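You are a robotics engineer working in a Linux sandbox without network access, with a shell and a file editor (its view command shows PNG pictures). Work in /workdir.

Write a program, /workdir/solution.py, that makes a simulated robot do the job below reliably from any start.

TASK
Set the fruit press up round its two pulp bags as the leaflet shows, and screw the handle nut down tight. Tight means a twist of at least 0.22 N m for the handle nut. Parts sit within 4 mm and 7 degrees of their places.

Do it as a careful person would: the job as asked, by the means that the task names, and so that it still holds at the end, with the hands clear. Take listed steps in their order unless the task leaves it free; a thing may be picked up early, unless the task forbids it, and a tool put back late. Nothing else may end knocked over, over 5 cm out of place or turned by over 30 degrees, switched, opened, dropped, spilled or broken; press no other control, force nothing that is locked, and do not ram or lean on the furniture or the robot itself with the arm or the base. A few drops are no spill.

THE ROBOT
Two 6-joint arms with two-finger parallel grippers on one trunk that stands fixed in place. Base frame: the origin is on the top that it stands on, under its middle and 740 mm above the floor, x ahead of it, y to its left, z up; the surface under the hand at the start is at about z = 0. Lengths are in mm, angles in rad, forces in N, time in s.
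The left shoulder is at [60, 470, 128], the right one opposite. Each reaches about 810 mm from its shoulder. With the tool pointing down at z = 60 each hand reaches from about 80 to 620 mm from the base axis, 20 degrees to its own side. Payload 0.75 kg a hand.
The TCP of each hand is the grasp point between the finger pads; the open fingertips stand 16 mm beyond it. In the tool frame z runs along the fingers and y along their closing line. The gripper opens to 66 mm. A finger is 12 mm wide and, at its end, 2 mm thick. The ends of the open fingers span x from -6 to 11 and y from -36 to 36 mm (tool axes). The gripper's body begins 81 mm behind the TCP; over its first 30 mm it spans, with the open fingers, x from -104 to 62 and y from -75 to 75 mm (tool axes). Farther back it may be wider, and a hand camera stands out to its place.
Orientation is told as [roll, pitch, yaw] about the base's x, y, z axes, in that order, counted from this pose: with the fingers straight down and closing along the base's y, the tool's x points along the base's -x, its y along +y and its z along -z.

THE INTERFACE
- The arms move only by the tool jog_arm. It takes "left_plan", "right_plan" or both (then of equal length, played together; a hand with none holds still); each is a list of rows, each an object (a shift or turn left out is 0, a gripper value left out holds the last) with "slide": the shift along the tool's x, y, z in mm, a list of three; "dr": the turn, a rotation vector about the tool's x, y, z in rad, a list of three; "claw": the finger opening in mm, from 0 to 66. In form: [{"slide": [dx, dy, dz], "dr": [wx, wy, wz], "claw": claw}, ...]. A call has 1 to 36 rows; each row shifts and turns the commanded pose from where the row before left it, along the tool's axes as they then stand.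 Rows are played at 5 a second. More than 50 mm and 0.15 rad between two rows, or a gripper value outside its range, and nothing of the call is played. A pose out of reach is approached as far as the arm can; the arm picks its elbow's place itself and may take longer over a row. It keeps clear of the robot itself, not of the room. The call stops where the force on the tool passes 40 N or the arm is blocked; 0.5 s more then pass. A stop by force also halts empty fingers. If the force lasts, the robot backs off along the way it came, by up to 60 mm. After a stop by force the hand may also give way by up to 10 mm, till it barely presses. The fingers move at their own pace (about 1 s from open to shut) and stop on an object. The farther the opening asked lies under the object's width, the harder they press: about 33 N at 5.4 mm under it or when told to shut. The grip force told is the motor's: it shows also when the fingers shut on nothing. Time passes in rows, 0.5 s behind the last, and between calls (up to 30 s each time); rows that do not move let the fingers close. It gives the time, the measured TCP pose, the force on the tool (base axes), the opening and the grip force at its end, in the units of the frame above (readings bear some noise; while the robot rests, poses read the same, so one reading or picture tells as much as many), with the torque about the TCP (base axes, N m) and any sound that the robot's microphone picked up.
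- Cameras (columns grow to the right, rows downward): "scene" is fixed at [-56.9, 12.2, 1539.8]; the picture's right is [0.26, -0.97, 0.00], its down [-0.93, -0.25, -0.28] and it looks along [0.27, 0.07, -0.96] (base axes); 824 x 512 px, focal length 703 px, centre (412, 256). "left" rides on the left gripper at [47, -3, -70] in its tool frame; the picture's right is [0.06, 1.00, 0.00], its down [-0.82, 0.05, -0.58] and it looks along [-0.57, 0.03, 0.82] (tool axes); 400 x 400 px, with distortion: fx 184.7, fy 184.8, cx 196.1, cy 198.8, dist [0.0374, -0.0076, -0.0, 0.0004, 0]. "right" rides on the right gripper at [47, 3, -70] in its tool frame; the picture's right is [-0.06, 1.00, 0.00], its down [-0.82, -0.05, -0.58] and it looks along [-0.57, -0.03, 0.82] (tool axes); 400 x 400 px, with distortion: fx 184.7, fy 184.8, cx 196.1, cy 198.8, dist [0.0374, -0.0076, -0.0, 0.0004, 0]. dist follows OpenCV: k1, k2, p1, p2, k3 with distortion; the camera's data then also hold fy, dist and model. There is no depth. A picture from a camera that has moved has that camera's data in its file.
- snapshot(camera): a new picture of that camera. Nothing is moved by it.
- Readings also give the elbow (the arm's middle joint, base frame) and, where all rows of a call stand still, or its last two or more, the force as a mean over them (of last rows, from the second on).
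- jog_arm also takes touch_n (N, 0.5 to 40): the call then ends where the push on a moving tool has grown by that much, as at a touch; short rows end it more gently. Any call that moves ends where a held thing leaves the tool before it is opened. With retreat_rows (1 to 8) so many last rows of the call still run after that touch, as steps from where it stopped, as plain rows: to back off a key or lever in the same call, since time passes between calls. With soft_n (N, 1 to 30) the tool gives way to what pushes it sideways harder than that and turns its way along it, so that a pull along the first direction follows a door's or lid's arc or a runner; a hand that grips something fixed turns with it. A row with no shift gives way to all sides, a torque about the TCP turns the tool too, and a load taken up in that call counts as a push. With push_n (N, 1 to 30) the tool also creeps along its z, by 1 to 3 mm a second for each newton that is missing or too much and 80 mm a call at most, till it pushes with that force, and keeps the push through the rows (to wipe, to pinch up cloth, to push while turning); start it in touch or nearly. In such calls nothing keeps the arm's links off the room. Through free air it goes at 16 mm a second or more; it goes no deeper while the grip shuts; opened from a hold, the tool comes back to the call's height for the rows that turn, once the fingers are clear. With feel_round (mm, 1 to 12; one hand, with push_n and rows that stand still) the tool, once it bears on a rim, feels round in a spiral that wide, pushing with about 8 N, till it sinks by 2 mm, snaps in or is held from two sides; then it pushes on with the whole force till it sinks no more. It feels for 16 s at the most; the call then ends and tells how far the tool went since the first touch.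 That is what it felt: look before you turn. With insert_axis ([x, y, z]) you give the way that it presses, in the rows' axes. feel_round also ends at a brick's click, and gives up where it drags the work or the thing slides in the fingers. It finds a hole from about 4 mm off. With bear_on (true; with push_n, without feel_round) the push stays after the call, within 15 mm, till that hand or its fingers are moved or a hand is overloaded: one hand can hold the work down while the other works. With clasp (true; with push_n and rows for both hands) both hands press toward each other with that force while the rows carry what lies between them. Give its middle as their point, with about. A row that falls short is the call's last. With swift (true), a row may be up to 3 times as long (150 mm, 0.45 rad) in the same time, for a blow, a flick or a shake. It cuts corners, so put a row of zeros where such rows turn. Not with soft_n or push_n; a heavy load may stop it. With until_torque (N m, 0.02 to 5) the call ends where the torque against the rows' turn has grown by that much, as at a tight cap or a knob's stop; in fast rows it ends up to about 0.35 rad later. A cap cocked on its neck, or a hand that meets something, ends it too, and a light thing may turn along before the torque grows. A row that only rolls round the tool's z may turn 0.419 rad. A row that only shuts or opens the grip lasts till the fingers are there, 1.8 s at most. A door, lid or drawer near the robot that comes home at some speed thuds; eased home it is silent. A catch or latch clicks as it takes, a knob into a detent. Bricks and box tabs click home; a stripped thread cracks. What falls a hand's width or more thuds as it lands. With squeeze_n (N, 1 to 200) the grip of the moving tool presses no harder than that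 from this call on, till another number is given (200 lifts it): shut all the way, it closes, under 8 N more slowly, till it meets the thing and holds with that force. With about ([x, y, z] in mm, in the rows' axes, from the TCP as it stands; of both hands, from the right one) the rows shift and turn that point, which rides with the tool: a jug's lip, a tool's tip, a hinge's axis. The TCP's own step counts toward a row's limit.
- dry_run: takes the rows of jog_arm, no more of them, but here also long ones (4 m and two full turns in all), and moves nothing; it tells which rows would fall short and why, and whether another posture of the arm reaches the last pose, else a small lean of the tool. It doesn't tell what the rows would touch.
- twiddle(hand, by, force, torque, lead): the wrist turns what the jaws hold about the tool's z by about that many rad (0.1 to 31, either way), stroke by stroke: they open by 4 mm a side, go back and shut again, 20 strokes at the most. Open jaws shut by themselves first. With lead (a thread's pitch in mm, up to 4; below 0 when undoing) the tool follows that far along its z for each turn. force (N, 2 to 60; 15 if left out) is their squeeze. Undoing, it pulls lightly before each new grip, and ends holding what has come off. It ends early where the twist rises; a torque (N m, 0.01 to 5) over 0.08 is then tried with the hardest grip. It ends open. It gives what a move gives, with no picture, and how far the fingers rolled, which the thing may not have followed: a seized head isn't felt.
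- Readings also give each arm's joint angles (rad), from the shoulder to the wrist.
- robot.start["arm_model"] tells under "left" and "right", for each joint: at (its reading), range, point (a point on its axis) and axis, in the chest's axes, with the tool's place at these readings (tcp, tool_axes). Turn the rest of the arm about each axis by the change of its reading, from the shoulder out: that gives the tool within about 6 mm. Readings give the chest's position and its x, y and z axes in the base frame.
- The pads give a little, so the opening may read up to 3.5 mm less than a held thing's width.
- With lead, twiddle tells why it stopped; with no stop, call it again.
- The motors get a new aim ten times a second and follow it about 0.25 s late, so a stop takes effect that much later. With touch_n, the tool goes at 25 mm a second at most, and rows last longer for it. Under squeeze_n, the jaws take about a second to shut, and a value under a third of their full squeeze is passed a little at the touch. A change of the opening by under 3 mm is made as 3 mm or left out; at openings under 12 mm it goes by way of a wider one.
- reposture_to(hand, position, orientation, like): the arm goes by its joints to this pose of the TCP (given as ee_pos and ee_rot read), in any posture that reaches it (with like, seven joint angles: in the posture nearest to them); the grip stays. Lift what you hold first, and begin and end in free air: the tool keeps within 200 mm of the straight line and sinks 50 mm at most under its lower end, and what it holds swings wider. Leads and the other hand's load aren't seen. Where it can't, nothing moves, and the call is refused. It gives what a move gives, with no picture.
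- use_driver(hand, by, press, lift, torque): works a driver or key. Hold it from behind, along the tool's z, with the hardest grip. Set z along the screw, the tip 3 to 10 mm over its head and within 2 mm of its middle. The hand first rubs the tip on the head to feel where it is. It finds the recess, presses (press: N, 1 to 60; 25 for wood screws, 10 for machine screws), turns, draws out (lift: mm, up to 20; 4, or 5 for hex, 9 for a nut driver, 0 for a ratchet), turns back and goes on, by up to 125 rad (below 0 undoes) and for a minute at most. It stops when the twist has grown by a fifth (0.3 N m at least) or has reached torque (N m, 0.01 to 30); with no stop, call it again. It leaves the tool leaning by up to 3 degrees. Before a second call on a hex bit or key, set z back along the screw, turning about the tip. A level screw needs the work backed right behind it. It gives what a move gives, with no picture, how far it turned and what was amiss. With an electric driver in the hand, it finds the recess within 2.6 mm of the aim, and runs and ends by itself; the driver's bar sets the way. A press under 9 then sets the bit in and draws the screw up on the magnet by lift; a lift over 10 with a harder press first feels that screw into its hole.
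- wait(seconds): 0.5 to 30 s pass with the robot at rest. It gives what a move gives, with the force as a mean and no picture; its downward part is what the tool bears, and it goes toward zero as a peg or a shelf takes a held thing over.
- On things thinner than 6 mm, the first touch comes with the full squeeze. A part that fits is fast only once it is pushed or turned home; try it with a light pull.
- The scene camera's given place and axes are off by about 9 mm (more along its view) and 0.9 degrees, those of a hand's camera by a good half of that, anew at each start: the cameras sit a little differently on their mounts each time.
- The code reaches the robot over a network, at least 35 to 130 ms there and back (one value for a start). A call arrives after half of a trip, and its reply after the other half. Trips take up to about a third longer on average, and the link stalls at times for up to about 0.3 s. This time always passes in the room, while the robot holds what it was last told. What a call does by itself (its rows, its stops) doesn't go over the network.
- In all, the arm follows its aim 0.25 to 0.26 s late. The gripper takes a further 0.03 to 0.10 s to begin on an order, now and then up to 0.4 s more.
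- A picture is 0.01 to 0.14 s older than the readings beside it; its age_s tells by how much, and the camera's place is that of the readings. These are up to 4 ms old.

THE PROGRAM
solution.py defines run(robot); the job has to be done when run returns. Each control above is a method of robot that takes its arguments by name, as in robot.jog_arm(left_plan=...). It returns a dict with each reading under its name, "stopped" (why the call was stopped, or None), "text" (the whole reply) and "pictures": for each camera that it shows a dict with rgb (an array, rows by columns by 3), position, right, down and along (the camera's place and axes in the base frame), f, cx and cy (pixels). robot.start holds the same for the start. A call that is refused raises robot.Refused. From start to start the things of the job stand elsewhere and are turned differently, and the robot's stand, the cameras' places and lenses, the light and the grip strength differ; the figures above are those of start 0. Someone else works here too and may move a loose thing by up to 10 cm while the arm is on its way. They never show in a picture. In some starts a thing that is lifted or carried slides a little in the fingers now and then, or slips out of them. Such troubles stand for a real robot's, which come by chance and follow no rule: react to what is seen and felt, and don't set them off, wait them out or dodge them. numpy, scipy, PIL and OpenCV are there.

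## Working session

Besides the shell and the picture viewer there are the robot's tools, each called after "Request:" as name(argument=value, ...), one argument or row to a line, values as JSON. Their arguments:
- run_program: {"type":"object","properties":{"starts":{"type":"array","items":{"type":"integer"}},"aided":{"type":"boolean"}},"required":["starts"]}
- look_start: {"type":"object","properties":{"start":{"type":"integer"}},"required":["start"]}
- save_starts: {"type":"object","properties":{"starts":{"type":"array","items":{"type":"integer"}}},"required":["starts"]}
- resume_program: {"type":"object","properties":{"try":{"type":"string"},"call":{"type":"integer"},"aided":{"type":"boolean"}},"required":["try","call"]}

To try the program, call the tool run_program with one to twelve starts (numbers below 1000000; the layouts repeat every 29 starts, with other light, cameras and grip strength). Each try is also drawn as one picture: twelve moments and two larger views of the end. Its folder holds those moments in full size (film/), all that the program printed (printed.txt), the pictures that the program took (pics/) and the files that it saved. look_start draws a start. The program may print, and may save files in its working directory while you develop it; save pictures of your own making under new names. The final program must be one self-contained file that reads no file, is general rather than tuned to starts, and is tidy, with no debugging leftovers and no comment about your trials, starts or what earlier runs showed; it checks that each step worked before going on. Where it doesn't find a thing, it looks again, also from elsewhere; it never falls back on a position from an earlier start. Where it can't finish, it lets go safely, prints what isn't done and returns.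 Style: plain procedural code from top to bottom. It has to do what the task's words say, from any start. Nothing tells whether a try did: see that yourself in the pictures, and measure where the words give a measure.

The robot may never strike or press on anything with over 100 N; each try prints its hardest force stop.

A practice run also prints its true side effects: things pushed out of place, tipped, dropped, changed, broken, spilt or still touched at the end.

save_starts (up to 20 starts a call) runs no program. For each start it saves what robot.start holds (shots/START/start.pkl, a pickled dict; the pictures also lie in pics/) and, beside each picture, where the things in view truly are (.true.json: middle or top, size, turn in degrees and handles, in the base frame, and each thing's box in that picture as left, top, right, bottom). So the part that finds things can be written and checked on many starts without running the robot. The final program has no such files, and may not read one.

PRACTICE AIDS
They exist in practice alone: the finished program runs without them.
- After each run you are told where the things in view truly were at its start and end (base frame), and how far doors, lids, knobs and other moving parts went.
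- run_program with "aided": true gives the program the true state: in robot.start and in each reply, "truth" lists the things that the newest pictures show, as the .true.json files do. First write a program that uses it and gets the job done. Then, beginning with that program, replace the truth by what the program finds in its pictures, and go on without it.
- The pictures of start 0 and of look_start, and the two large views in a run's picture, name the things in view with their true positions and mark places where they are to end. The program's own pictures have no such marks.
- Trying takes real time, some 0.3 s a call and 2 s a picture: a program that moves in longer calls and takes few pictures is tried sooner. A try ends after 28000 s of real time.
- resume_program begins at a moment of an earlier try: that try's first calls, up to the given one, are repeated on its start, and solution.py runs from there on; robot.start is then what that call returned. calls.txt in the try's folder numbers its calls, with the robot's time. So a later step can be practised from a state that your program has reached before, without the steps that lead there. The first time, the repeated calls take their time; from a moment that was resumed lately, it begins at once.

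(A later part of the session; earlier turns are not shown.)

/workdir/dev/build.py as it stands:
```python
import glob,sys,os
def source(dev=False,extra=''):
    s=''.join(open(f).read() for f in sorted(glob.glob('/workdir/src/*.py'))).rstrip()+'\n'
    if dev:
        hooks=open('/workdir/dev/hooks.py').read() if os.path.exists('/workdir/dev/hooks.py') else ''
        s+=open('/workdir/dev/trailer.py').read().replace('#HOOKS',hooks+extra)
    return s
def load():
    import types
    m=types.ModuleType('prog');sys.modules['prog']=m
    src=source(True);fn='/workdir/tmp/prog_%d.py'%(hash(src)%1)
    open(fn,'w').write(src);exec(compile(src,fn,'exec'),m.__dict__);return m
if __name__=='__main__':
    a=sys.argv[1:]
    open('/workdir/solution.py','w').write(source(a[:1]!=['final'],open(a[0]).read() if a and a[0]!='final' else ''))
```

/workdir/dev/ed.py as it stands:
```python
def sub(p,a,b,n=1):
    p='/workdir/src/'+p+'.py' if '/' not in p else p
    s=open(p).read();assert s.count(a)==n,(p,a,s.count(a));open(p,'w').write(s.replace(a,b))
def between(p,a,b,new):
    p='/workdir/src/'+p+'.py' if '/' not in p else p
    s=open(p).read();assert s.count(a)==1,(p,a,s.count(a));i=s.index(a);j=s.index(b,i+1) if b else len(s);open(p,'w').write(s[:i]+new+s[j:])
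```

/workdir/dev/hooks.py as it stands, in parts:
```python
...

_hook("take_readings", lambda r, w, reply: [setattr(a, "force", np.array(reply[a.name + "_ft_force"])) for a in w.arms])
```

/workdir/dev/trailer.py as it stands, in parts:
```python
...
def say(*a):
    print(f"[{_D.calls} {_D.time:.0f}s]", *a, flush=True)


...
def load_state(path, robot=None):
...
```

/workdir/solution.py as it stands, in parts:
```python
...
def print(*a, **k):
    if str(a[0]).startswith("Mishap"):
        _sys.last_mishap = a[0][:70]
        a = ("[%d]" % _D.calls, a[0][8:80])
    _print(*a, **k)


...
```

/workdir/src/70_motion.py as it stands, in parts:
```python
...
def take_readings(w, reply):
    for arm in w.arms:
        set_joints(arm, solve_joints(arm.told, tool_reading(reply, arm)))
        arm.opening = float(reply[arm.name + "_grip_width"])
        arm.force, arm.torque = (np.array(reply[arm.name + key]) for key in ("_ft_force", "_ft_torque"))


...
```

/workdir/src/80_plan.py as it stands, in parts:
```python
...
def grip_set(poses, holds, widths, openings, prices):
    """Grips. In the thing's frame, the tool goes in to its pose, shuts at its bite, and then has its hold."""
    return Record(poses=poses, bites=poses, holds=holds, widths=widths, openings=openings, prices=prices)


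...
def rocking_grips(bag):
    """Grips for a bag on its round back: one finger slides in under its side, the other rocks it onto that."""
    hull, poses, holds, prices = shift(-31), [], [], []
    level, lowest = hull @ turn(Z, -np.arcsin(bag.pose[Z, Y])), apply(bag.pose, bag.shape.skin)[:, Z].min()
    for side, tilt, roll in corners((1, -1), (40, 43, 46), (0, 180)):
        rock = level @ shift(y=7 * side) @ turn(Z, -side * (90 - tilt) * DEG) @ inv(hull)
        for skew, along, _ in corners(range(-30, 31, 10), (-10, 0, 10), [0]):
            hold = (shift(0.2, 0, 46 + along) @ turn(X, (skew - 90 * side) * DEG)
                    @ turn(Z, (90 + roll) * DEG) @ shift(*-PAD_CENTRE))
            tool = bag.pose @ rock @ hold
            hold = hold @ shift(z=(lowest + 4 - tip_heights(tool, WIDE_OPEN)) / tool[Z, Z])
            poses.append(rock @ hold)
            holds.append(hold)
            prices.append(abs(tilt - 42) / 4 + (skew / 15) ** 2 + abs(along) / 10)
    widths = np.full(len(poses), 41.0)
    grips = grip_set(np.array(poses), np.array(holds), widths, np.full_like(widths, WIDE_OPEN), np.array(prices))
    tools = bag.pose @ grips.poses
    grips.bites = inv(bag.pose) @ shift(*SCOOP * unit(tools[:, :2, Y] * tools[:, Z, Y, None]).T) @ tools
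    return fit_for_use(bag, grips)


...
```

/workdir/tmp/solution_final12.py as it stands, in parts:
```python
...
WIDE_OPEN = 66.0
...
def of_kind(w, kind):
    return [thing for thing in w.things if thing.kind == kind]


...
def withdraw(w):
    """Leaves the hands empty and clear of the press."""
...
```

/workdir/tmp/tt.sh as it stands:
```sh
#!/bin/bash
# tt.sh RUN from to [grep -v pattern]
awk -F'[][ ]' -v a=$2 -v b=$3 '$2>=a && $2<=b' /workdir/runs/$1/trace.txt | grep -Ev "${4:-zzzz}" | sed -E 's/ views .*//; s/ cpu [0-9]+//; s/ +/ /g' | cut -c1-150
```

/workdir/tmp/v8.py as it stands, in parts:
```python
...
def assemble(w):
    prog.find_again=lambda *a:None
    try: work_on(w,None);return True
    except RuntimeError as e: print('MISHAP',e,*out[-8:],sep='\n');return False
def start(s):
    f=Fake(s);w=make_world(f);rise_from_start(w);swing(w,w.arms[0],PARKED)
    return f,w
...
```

```bash
cd /workdir && python - <<'E'
import sys; sys.path.insert(0,'dev')
from ed import *
sub('80_plan','''    widths = np.full(len(poses), 41.0)
    grips = grip_set(np.array(poses), np.array(holds), widths, np.full_like(widths, WIDE_OPEN), np.array(prices))
''','''    widths, openings = np.full(len(poses), 41.0), np.full(len(poses), WIDE_OPEN)
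    grips = grip_set(np.array(poses), np.array(holds), widths, openings, np.array(prices))
''')
s=open('dev/hooks.py').read()
s='\n'.join(l for l in s.split('\n') if 'take_readings' not in l)
open('dev/hooks.py','w').write(s)
E
grep -n "^WIDE_OPEN\|WIDE_OPEN =" src/*.py; cat > tmp/r8.py <<'E'

class _Done(Exception):
    pass

_CASES = {431: "031_start125/state_06_bag_c175", 737: "031_start125/state_09_bag_c306", 363: "031_start116/state_04_bag_c153"}
_plan, _seen = plan_move, []
def plan_move(w):
    if _seen and sum(t.placed for t in of_kind(w, "bag")) > _seen[0]:
        raise _Done
    _seen.append(sum(t.placed for t in of_kind(w, "bag")))
    return _plan(w)

def run(robot):
    w = load_state("/workdir/runs/%s.pkl" % _CASES[min(_CASES, key=lambda t: abs(t - robot.start["time"]))], robot)
    w.move = None
    take_readings(w, robot.start)
    try:
        say("RESULT", assemble(w))
    except _Done:
        say("bag placed")
    withdraw(w)
E
python dev/build.py && (SEED=1 timeout 450 python tmp/v8.py 9 2>&1 | tail -3); python dev/build.py tmp/r8.py; sed -n 150,154p runs/031_start116/calls.txt
```

```text
src/20_arms.py:10:WIDE_OPEN = 66.0
9 True cpu 37 sim 1294 calls 491 pics 171 noroute 0 travels 119 [10, 11, 12, 12, 14, 14, 14, 14, 14, 15] strokes 15
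150 356.1 s jog_arm
151 356.2 s snapshot
152 362.9 s jog_arm
153 363.1 s snapshot
154 373.6 s jog_arm
```

Request:
resume_program(
  try="031_start125",
  call=305,
)

```text
start 125: the program ran to its end; ended at 959 s after 94 calls; force stops 0; side effects: none; picture: runs/050_start125/film.png
truly, at the start (base frame, mm): press base middle [400.0, 92.0, 124.0], turned -91.0 degrees; cage floor middle [325.0, 325.0, 12.0], turned -90.0 degrees; oak stave middle [410.0, 521.0, 60.0], turned -50.0 degrees; oak stave middle [621.0, 580.0, 60.0], turned 176.0 degrees; oak stave middle [510.0, 259.0, 68.0], turned 58.0 degrees; oak stave middle [633.0, 494.0, 60.0], turned -65.0 degrees; oak stave middle [544.0, 505.0, 68.0], turned -90.0 degrees; oak stave middle [437.0, 275.0, 60.0], turned -45.0 degrees; oak stave middle [145.0, 348.0, 60.0], turned -32.0 degrees; oak stave middle [548.0, 613.0, 60.0], turned 9.0 degrees; cage hoop middle [269.0, 554.0, 9.0], turned 64.0 degrees; pulp bag middle [639.0, 112.0, 46.0], turned -134.0 degrees; half-moon board middle [344.0, -228.0, 20.0], turned 96.0 degrees; press block middle [169.0, -65.0, 17.0], turned 12.0 degrees; pulp bag middle [521.0, -157.0, 46.0], turned -59.0 degrees; half-moon board middle [487.0, -391.0, 20.0], turned 112.0 degrees
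truly, at the end (base frame, mm): press base middle [400.0, 92.0, 124.0], turned -91.0 degrees; cage floor middle [405.0, 92.0, 62.0], turned -92.0 degrees; oak stave middle [410.0, 521.0, 60.0], turned -50.0 degrees; oak stave middle [621.0, 580.0, 60.0], turned 176.0 degrees; oak stave middle [510.0, 259.0, 68.0], turned 58.0 degrees; oak stave middle [633.0, 494.0, 60.0], turned -65.0 degrees; oak stave middle [544.0, 505.0, 68.0], turned -90.0 degrees; oak stave middle [437.0, 275.0, 60.0], turned -45.0 degrees; oak stave middle [145.0, 348.0, 60.0], turned -32.0 degrees; oak stave middle [548.0, 613.0, 60.0], turned 9.0 degrees; cage hoop middle [269.0, 554.0, 9.0], turned 64.0 degrees; pulp bag middle [436.0, 90.0, 102.0], turned 89.0 degrees; half-moon board middle [344.0, -228.0, 20.0], turned 96.0 degrees; press block middle [169.0, -65.0, 17.0], turned 12.0 degrees; pulp bag middle [374.0, 90.0, 102.0], turned 90.0 degrees; half-moon board middle [487.0, -391.0, 20.0], turned 112.0 degrees
[31] a bag is no longer as it was.
[92 949s] bag placed
[94 959s] END cpu 16 MB 210
```

Request:
resume_program(
  try="031_start116",
  call=152,
)

```text
start 116: the program ran to its end; ended at 553 s after 92 calls; force stops 0; side effects: none; picture: runs/051_start116/film.png
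truly, at the start (base frame, mm): press base middle [388.0, 102.0, 124.0], turned -90.0 degrees; cage floor middle [309.0, 337.0, 12.0], turned -83.0 degrees; oak stave middle [707.0, 420.0, 60.0], turned 126.0 degrees; oak stave middle [476.0, 435.0, 68.0], turned -90.0 degrees; oak stave middle [607.0, 202.0, 60.0], turned -5.0 degrees; oak stave middle [707.0, 319.0, 60.0], turned -151.0 degrees; oak stave middle [434.0, 396.0, 60.0], turned -124.0 degrees; oak stave middle [394.0, 621.0, 60.0], turned -55.0 degrees; oak stave middle [518.0, 596.0, 60.0], turned 67.0 degrees; oak stave middle [599.0, 381.0, 60.0], turned 113.0 degrees; cage hoop middle [242.0, 559.0, 9.0], turned -65.0 degrees; pulp bag middle [295.0, -265.0, 46.0], turned -106.0 degrees; half-moon board middle [431.0, -104.0, 20.0], turned -116.0 degrees; press block middle [553.0, -347.0, 17.0], turned 144.0 degrees; pulp bag middle [561.0, -165.0, 46.0], turned -69.0 degrees; half-moon board middle [451.0, -254.0, 20.0], turned -89.0 degrees
truly, at the end (base frame, mm): press base middle [388.0, 102.0, 124.0], turned -90.0 degrees; cage floor middle [395.0, 102.0, 62.0], turned -90.0 degrees; oak stave middle [707.0, 420.0, 60.0], turned 126.0 degrees; oak stave middle [476.0, 435.0, 68.0], turned -90.0 degrees; oak stave middle [607.0, 202.0, 60.0], turned -5.0 degrees; oak stave middle [707.0, 319.0, 60.0], turned -151.0 degrees; oak stave middle [434.0, 396.0, 60.0], turned -124.0 degrees; oak stave middle [394.0, 621.0, 60.0], turned -55.0 degrees; oak stave middle [518.0, 596.0, 60.0], turned 67.0 degrees; oak stave middle [599.0, 381.0, 60.0], turned 113.0 degrees; cage hoop middle [242.0, 559.0, 9.0], turned -65.0 degrees; pulp bag middle [362.0, 103.0, 102.0], turned 90.0 degrees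; half-moon board middle [431.0, -104.0, 20.0], turned -116.0 degrees; press block middle [553.0, -347.0, 17.0], turned 144.0 degrees; pulp bag middle [425.0, 101.0, 102.0], turned 90.0 degrees; half-moon board middle [451.0, -254.0, 20.0], turned -89.0 degrees
[28] a bag is no longer as it was.
[90 544s] bag placed
[92 554s] END cpu 11 MB 207
```

```bash
cd /workdir; for r in 050_start125 051_start116; do echo == $r; tmp/tt.sh $r 0 200 "route|travel" | head -42; done
```

```text
== 050_start125
[0 737] RECOVER None None
[0 737] ==== MOVE 1 bag left table AWKWARD slant 53 tilt 47/70 w 41 from [206. 169. 21.] to [130. 150. 0.] lift [ 0. 0. 38.]
[3 748] locate (0.3 0.0 -0.8 | 0.1 0.4 0.2) merit 0.88
[4 750] glide 38 err [0.6 0.8 1.8] F [0.6 0.8 0.6] Tz -0.11
[5 752] glide 34 err [ 1. -0.2 0.1] F [ 1.3 -0.2 1.2] Tz -0.06
[5 752] settle 0 calls 1.1
[6 754] glide 27 err [ 2.6 0.9 -0.3] F [ 3.5 -0.1 0.1] Tz -0.04
[7 756] fingers left 0 -> 44.8
[8 757] glide 38 err [-2.2 1.6 -3.8] F [-0.2 -0.6 -5.4] Tz 0.08
[8 757] settle 0 calls 3.0
[9 757] seek_load (0.6 -1.9 -2.0 | 0.0 0.7 1.5)
[9 757] fit (-0.2 -0.7 -0.2 | -1.1 0.3 0.2) sup 0.32 n 189
[9 757] ==== MOVE 2 bag left table held tilt 47/72 w 46 from [199. 170. 65.] to [130. 125. 0.] lift [ 0. 0. 38.]
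[14 773] fit (1.6 1.4 -1.1 | 2.2 -0.3 -0.0) sup 0.46 n 260
[14 773] settle 0 calls 3.0
[15 775] glide 15 err [-0.1 -0.1 1.1] F [-0.6 -0.4 -2.4] Tz 0.04
[15 775] settle 0 calls 0.6
[17 775] fit (-0.2 0.2 -0.1 | 0.2 -0.0 0.3) sup 0.44 n 252
[18 776] glide 1 err [0. 0.5 0.4] F [-0.5 1.5 -2. ] Tz 0.04
[18 776] settle 1 calls 0.8
[19 777] glide 9 err [-0.7 -1.1 0.7] F [ 0.2 -0.2 -1.6] Tz 0.10
[20 778] glide 8 err [-0.4 -0.7 0.5] F [-0.7 -0.1 -2.3] Tz 0.10
[21 780] glide 8 err [ 0.4 1.1 -0.4] F [ 0.1 -0.4 -2.3] Tz 0.04
[22 781] glide 5 err [0.9 0.8 1.8] F [-0.4 3.6 2.9] Tz 0.09
[23 782] glide 2 err [0.5 0.5 1.8] F [-0.3 6.1 5.8] Tz 0.08
[23 782] lower True (-1.2 0.8 0.6 | 0.3 0.3 0.1)
[24 782] fingers left 56.8 -> 56.3
[25 785] glide 55 err [-0.2 1.5 -2.4] F [ 0.6 -0.3 -1.4] Tz -0.05
[26 785] locate (-2.8 2.0 1.1 | 0.1 0.2 1.3) merit 0.48
[26 785] ==== MOVE 3 bag left press usual tilt 30/30 w 39 from [132. 127. 47.] to [438. 98. 56.] lift [ 0. 0. 38.]
[31 806] RECOVER [417.19 15.46 231.6 ] Mishap: a bag is no longer as it was.
[64 904] SEEK bag 7
[64 904] CLOSELY True False
[64 904] fill 0.94 4.5
[64 904] ==== MOVE 4 bag left press usual tilt 20/20 w 39 from [145. 125. 46.] to [438. 98. 56.] lift [ 0. 0. 38.]
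[67 916] locate (-2.2 1.0 2.6 | -0.1 0.1 0.3) merit 0.96
[68 917] glide 35 err [0.3 0.9 1.7] F [ 0.4 -0.7 0.9] Tz -0.02
[69 919] glide 34 err [-2.2 -0.7 -1.2] F [-0.2 -0.1 0.6] Tz 0.00
[70 920] glide 2 err [ 0.4 0.9 -1.1] F [-0.4 1.2 -0.4] Tz 0.01
[70 920] settle 1 calls 1.0
[71 921] fingers left 0 -> 39.5
[72 923] glide 38 err [ 1.5 1. -4. ] F [-0.7 -1.2 -4.9] Tz 0.02
== 051_start116
[0 363] RECOVER None None
[0 363] ==== MOVE 1 bag right table AWKWARD slant 39 tilt 53/60 w 41 from [ 577. -105. 20.] to [130. 100. 0.] lift [ 0. 0. 38.]
[2 368] locate (0.7 0.3 1.7 | 0.1 0.2 -0.2) merit 0.80
[3 370] glide 38 err [-1.7 1.2 1.1] F [-0.9 -2.1 1.6] Tz 0.06
[4 371] glide 33 err [-0.3 -1. -0.2] F [-2.7 -1.4 1.9] Tz 0.04
[4 371] settle 0 calls 1.1
[5 373] glide 27 err [ 5.3 -6.1 -0.7] F [-3.1 -3.3 1.4] Tz 0.00
[6 375] fingers right 0 -> 42.9
[7 377] glide 38 err [-4. 0.4 -9.1] F [ 2.2 1.2 -5. ] Tz -0.04
[8 378] glide 8 err [-1.1 0.7 -0.8] F [ 1.2 0.4 -4.4] Tz -0.01
[8 378] settle 1 calls 1.7
[9 378] seek_load (4.0 -0.4 -8.1 | -0.4 8.4 0.7)
[9 378] fit (-0.2 0.7 0.1 | 0.7 0.2 -0.4) sup 0.33 n 193
[9 378] ==== MOVE 2 bag right table held tilt 53/52 w 45 from [572. -95. 67.] to [130. 100. 0.] lift [ 0. 0. 38.]
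[14 395] fit (-1.7 0.3 -4.2 | 4.3 3.0 -0.3) sup 0.40 n 320
[14 395] settle 0 calls 5.8
[15 397] glide 12 err [ 1.9 -1. -2.1] F [-0.7 -1. -1.8] Tz -0.05
[16 398] glide 2 err [ 1.2 -0.8 -1.3] F [ 0.7 1.3 -3.6] Tz 0.06
[17 398] glide 2 err [-1.2 0. -0.4] F [ 1.4 1.7 -4.4] Tz -0.04
[17 398] settle 2 calls 1.2
[19 398] fit (-0.4 1.2 0.0 | 1.5 0.2 0.6) sup 0.44 n 328
[20 399] glide 1 err [ 0.1 0.3 -0.3] F [ 1.5 3.9 -3.2] Tz 0.10
[20 399] settle 1 calls 0.5
[21 401] glide 9 err [0.1 0.2 3.3] F [ 0.7 0. -2.1] Tz 0.07
[22 402] glide 6 err [0.3 0.8 0.6] F [ 1.2 0. -1.2] Tz 0.08
[23 403] glide 5 err [-0.2 -0.3 -0.2] F [ 1.1 0.5 -1.6] Tz 0.10
[24 404] glide 5 err [-0.3 -0.4 -0.8] F [-0.1 0.4 -2. ] Tz 0.08
[25 405] glide 6 err [-0.3 0.5 2.3] F [-0.4 -0.7 1.5] Tz 0.07
[25 405] lower True (0.1 -0.6 1.3 | 0.1 0.2 0.1)
[26 406] fingers right 55.9 -> 55.8
[27 408] glide 55 err [-0.9 1.1 1.5] F [ 1. 3.5 -0.9] Tz -0.06
[28 408] RECOVER [171.22 56.25 77.92] Mishap: a bag is no longer as it was.
[29 409] fingers right 66.0 -> 65.8
[30 411] glide 55 err [-0.1 1.4 -0. ] F [ 1.8 3.1 -1.6] Tz -0.09
[47 454] RECHECK bag 0.57 at [125. 110. 46.] up [0. 0. 1.] doubted
[64 501] SEEK bag 7
[64 501] CLOSELY True False
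[64 501] ==== MOVE 3 bag left press usual tilt 20/20 w 39 from [125. 110. 46.] to [428. 100. 56.] lift [ 0. 0. 38.]
[67 514] locate (-0.6 -1.1 2.5 | -0.1 0.0 0.2) merit 0.97
[68 515] glide 37 err [-0.2 0.4 -0.6] F [ 1.1 -3.5 -0.7] Tz -0.04
[69 517] glide 31 err [-0.1 -0.2 -0. ] F [ 1.2 -4.5 0. ] Tz -0.02
[69 517] settle 0 calls 0.3
```

```bash
cd /workdir && diff -r tmp/src_bak12 src; python dev/build.py final && python tmp/unused.py; grep -c "DEV\|pickle\|open(" solution.py; awk 'length>112' solution.py; head -8 solution.py; cp -r src tmp/src_bak13; cp solution.py tmp/solution_final13.py; md5sum solution.py
```

```text
diff -r tmp/src_bak12/70_motion.py src/70_motion.py
9a10,11
> # A force in N that is more than the joints' friction.
> BLOCKED = 14.0
28c30
<         arm.torque = np.array(reply[arm.name + "_ft_torque"])
---
>         arm.force, arm.torque = (np.array(reply[arm.name + key]) for key in ("_ft_force", "_ft_torque"))
41a44
>             set_fingers(w, arm, min(arm.opening + GAPE, WIDE_OPEN))
112,113c115,116
<         error = misfit(arm.tool, tool, points)
<         if error < tolerance * (1 + attempt / 8) or attempt == 8:
---
>         error, way = misfit(arm.tool, tool, points), (tool - arm.tool)[:3, 3]
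>         if error < tolerance * (1 + attempt / 8) or attempt == 8 or arm.force @ way < -BLOCKED * norm(way):
diff -r tmp/src_bak12/80_plan.py src/80_plan.py
6c6
< GAPE = 11.0
---
> GAPE, SCOOP = 11.0, 26.0
47,48c47,48
<     """Grips: the tool's poses in the thing's frame before and after the fingers shut, and so on."""
<     return Record(poses=poses, holds=holds, widths=widths, openings=openings, prices=prices)
---
>     """Grips. In the thing's frame, the tool goes in to its pose, shuts at its bite, and then has its hold."""
>     return Record(poses=poses, bites=poses, holds=holds, widths=widths, openings=openings, prices=prices)
131c131
<     """Grips for a bag on its round back: one finger goes under its side, the other rocks it onto that one."""
---
>     """Grips for a bag on its round back: one finger slides in under its side, the other rocks it onto that."""
140c140
<             hold = hold @ shift(z=(lowest + 1 - tip_heights(tool, WIDE_OPEN)) / tool[Z, Z])
---
>             hold = hold @ shift(z=(lowest + 4 - tip_heights(tool, WIDE_OPEN)) / tool[Z, Z])
144,146c144,148
<     widths = np.full(len(poses), 41.0)
<     return fit_for_use(bag, grip_set(np.array(poses), np.array(holds), widths,
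<                                      np.full_like(widths, WIDE_OPEN), np.array(prices)))
---
>     widths, openings = np.full(len(poses), 41.0), np.full(len(poses), WIDE_OPEN)
>     grips = grip_set(np.array(poses), np.array(holds), widths, openings, np.array(prices))
>     tools = bag.pose @ grips.poses
>     grips.bites = inv(bag.pose) @ shift(*SCOOP * unit(tools[:, :2, Y] * tools[:, Z, Y, None]).T) @ tools
>     return fit_for_use(bag, grips)
278c280,281
<     room, tools = make_room(w, [thing]), pick_tools(thing.pose, grips.poses, way_out(w, thing))
---
>     room, tools = make_room(w, [thing]), pick_tools(thing.pose, grips.bites, way_out(w, thing))
>     tools[:, :2] = pick_tools(thing.pose, grips.poses)[:, :2]
297,299c300,303
<     return Record(thing=thing, arm=w.arms[arm], grip=grips.poses[grip], hold=grips.holds[grip],
<                   width=grips.widths[grip], opening=grips.openings[grip], lift=way_out(w, thing),
<                   seat=seat, stations=stations, goal=goal, usual=grips is w.grips[thing.kind])
---
>     return Record(thing=thing, arm=w.arms[arm], grip=grips.poses[grip], bite=grips.bites[grip],
>                   hold=grips.holds[grip], width=grips.widths[grip], opening=grips.openings[grip],
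>                   lift=way_out(w, thing), seat=seat, stations=stations, goal=goal,
>                   usual=grips is w.grips[thing.kind])
diff -r tmp/src_bak12/90_handle.py src/90_handle.py
57a58,59
>         if not np.allclose(move.bite, move.grip):
>             glide(w, arm, thing.pose @ move.bite, 5)
unused local colour_volume votes
unused local colour_volume total
attrs never read []
1594 111     """Grips for a bag on its round back: one finger slides in under its side, the other rocks it onto that."""
0 triple blanks
0
"""Builds the fruit press round its two pulp bags and screws the handle nut down.

The hand cameras find the parts and calibrate both arms on them. Each part is then looked at,
picked up, measured in the fingers, lowered to its place and looked at again.
Lengths are in mm and angles in rad; a pose is a 4 x 4 matrix in the base frame.
"""
from types import SimpleNamespace as Record

aaaa381afe8a367184f20256be0680c3  solution.py
```

```bash
cd /workdir && python - <<'E'
import sys; sys.path.insert(0,'dev')
from ed import *
sub('80_plan','one finger slides in under its side, the other rocks it onto that."""','one finger slides under its side, the other rocks it onto that."""')
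E
python dev/build.py && (SEED=2 timeout 450 python tmp/v8.py 1 2>&1 | tail -2); python dev/build.py final && python tmp/unused.py; rm -r tmp/src_bak13; cp -r src tmp/src_bak13; cp solution.py tmp/solution_final13.py; md5sum solution.py; tail -14 solution.py
```

```text
seated (0.0 0.0 0.0 | 0.0 0.0 0.0)
1 False cpu 46 sim 1065 calls 431 pics 151 noroute 0 travels 121 [3, 5, 10, 12, 15, 15, 15, 15, 15, 15] strokes 0
unused local colour_volume votes
unused local colour_volume total
attrs never read []
0 triple blanks
219c431d314eb66a86b2231347d3e4db  solution.py
        print(f"Mishap while looking round: {mishap}.")
    return w.tray is not None


def run(robot):
    w = make_world(robot)
    twist = assemble(w) if find_press(w) else 0
    if twist:
        print(f"The press is set up and its nut is tight: the motors tell a twist of {twist:.2f} N m.")
    else:
        left = [kind for kind in STEPS
                if sum(thing.placed for thing in of_kind(w, kind)) < KINDS[kind].count]
        print(f"Not done: {''.join(f'placing the {kind}, ' for kind in left)}tightening the nut.")
    withdraw(w)
```

```bash
cd /workdir && cat tmp/v8.py; (SEED=2 timeout 450 python tmp/v8.py 1 2>&1 | grep -v "^\[.*route\|travel\|glide\|settle" | tail -40 | cut -c1-200)
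```

```text
import sys;sys.path.insert(0,'dev')
from fake import *
import io
prog.locate=lambda w,a,t:None
prog.fit_to_press=lambda w,v,ts,*a:[setattr(t,"support",1-0.001*(t.kind=="nut" and t.pose[2,3]<236)) for t in ts]
prog.as_it_leans=lambda w,v,t:make_thing(w,"stave",t.pose@turn(Y,-0.1*(np.random.rand()<0.15)))
prog.say=lambda *a:None
prog.seek_load=lambda *a:None
prog.filling=lambda *a:(1,1)
prog.aims_for=lambda a,j:tool_pose(a.told,j);prog.tr=lambda *a:out.append(' '.join(map(str,a)))
tk=prog.take_readings
def take(w,r):
    tk(w,r)
    for n in of_kind(w,'nut'):
        if n.placed and height_over(n,w.tray)<183:
            for a in w.arms:a.torque=np.array([0,0,.5])
prog.take_readings=take
def sf(w,arm,o,**k):
    m=w.move
    if not o and not k: return jog(w,arm,[{'claw':0}])
    jog(w,arm,[{'claw':o or (35 if not next_kind(w) else (m if m.arm is arm else m.onward).width)}])
prog.set_fingers=sf
out=[];np.random.seed(int(__import__("os").environ.get("SEED",0)))
def assemble(w):
    prog.find_again=lambda *a:None
    try: work_on(w,None);return True
    except RuntimeError as e: print('MISHAP',e,*out[-8:],sep='\n');return False
def start(s):
    f=Fake(s);w=make_world(f);rise_from_start(w);swing(w,w.arms[0],PARKED)
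    return f,w
def report(s,ok,t,f):
    g=[int(o.split()[-1]) for o in out if 'mingap' in o]
    print(s,ok,'cpu',round(time.time()-t),'sim',round(f.t),'calls',f.n,'pics',f.pics,'noroute',sum('route None' in o for o in out),'travels',len(g),sorted(g)[:10],'strokes',sum('stroke' in o for o in out),flush=True)
if __name__=='__main__':
  for s in map(int,sys.argv[1:]):
    out.clear();f,w=start(s)
    fs=[x for x in glob.glob('runs/*/state_01_floor*') if int(x.split('/')[1].split('start')[1])%29==s]
    w.things=[make_thing(w,x.kind,x.pose) for x in (load_state(sorted(fs)[-1]).things if fs else pickle.load(open(f'tmp/det{s}.pkl','rb'))[0].things)]
    w.tray=w.things[0].pose@shift(z=49);t=time.time()
    ok=assemble(w);withdraw(w)
    report(s,ok,t,f)
    open(f'tmp/o{s}.txt','w').write('\n'.join(out))
MISHAP
a washer is not to be found or not to be reached
lower True (-0.0 -0.0 -1.2 | -0.0 0.0 -0.0)
seated (0.0 0.0 0.0 | 0.0 0.0 0.0)
```

```bash
cd /workdir && python - <<'E'
import sys,glob,collections; sys.path.insert(0,'dev')
import build; m=build.load()
f=sorted(x for x in glob.glob('runs/*/state_01_floor*') if int(x.split('/')[1].split('start')[1])%29==1)[-1]
print(f, collections.Counter(t.kind for t in m.load_state(f).things))
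E
SEED=2 timeout 450 python tmp/v8.py 0 14 2>&1 | tail -3; md5sum solution.py
```

```text
runs/031_start117/state_01_floor_c117.pkl Counter({'stave': 8, 'bag': 2, 'board': 2, 'block': 2, 'base': 1, 'floor': 1, 'plate': 1, 'nut': 1, 'hoop': 1, 'rack': 1})
0 True cpu 39 sim 1215 calls 484 pics 166 noroute 0 travels 115 [10, 12, 12, 14, 14, 14, 15, 15, 15, 15] strokes 15
14 True cpu 41 sim 1236 calls 474 pics 166 noroute 0 travels 111 [10, 11, 12, 12, 12, 14, 14, 14, 15, 15] strokes 15
219c431d314eb66a86b2231347d3e4db  solution.py
```

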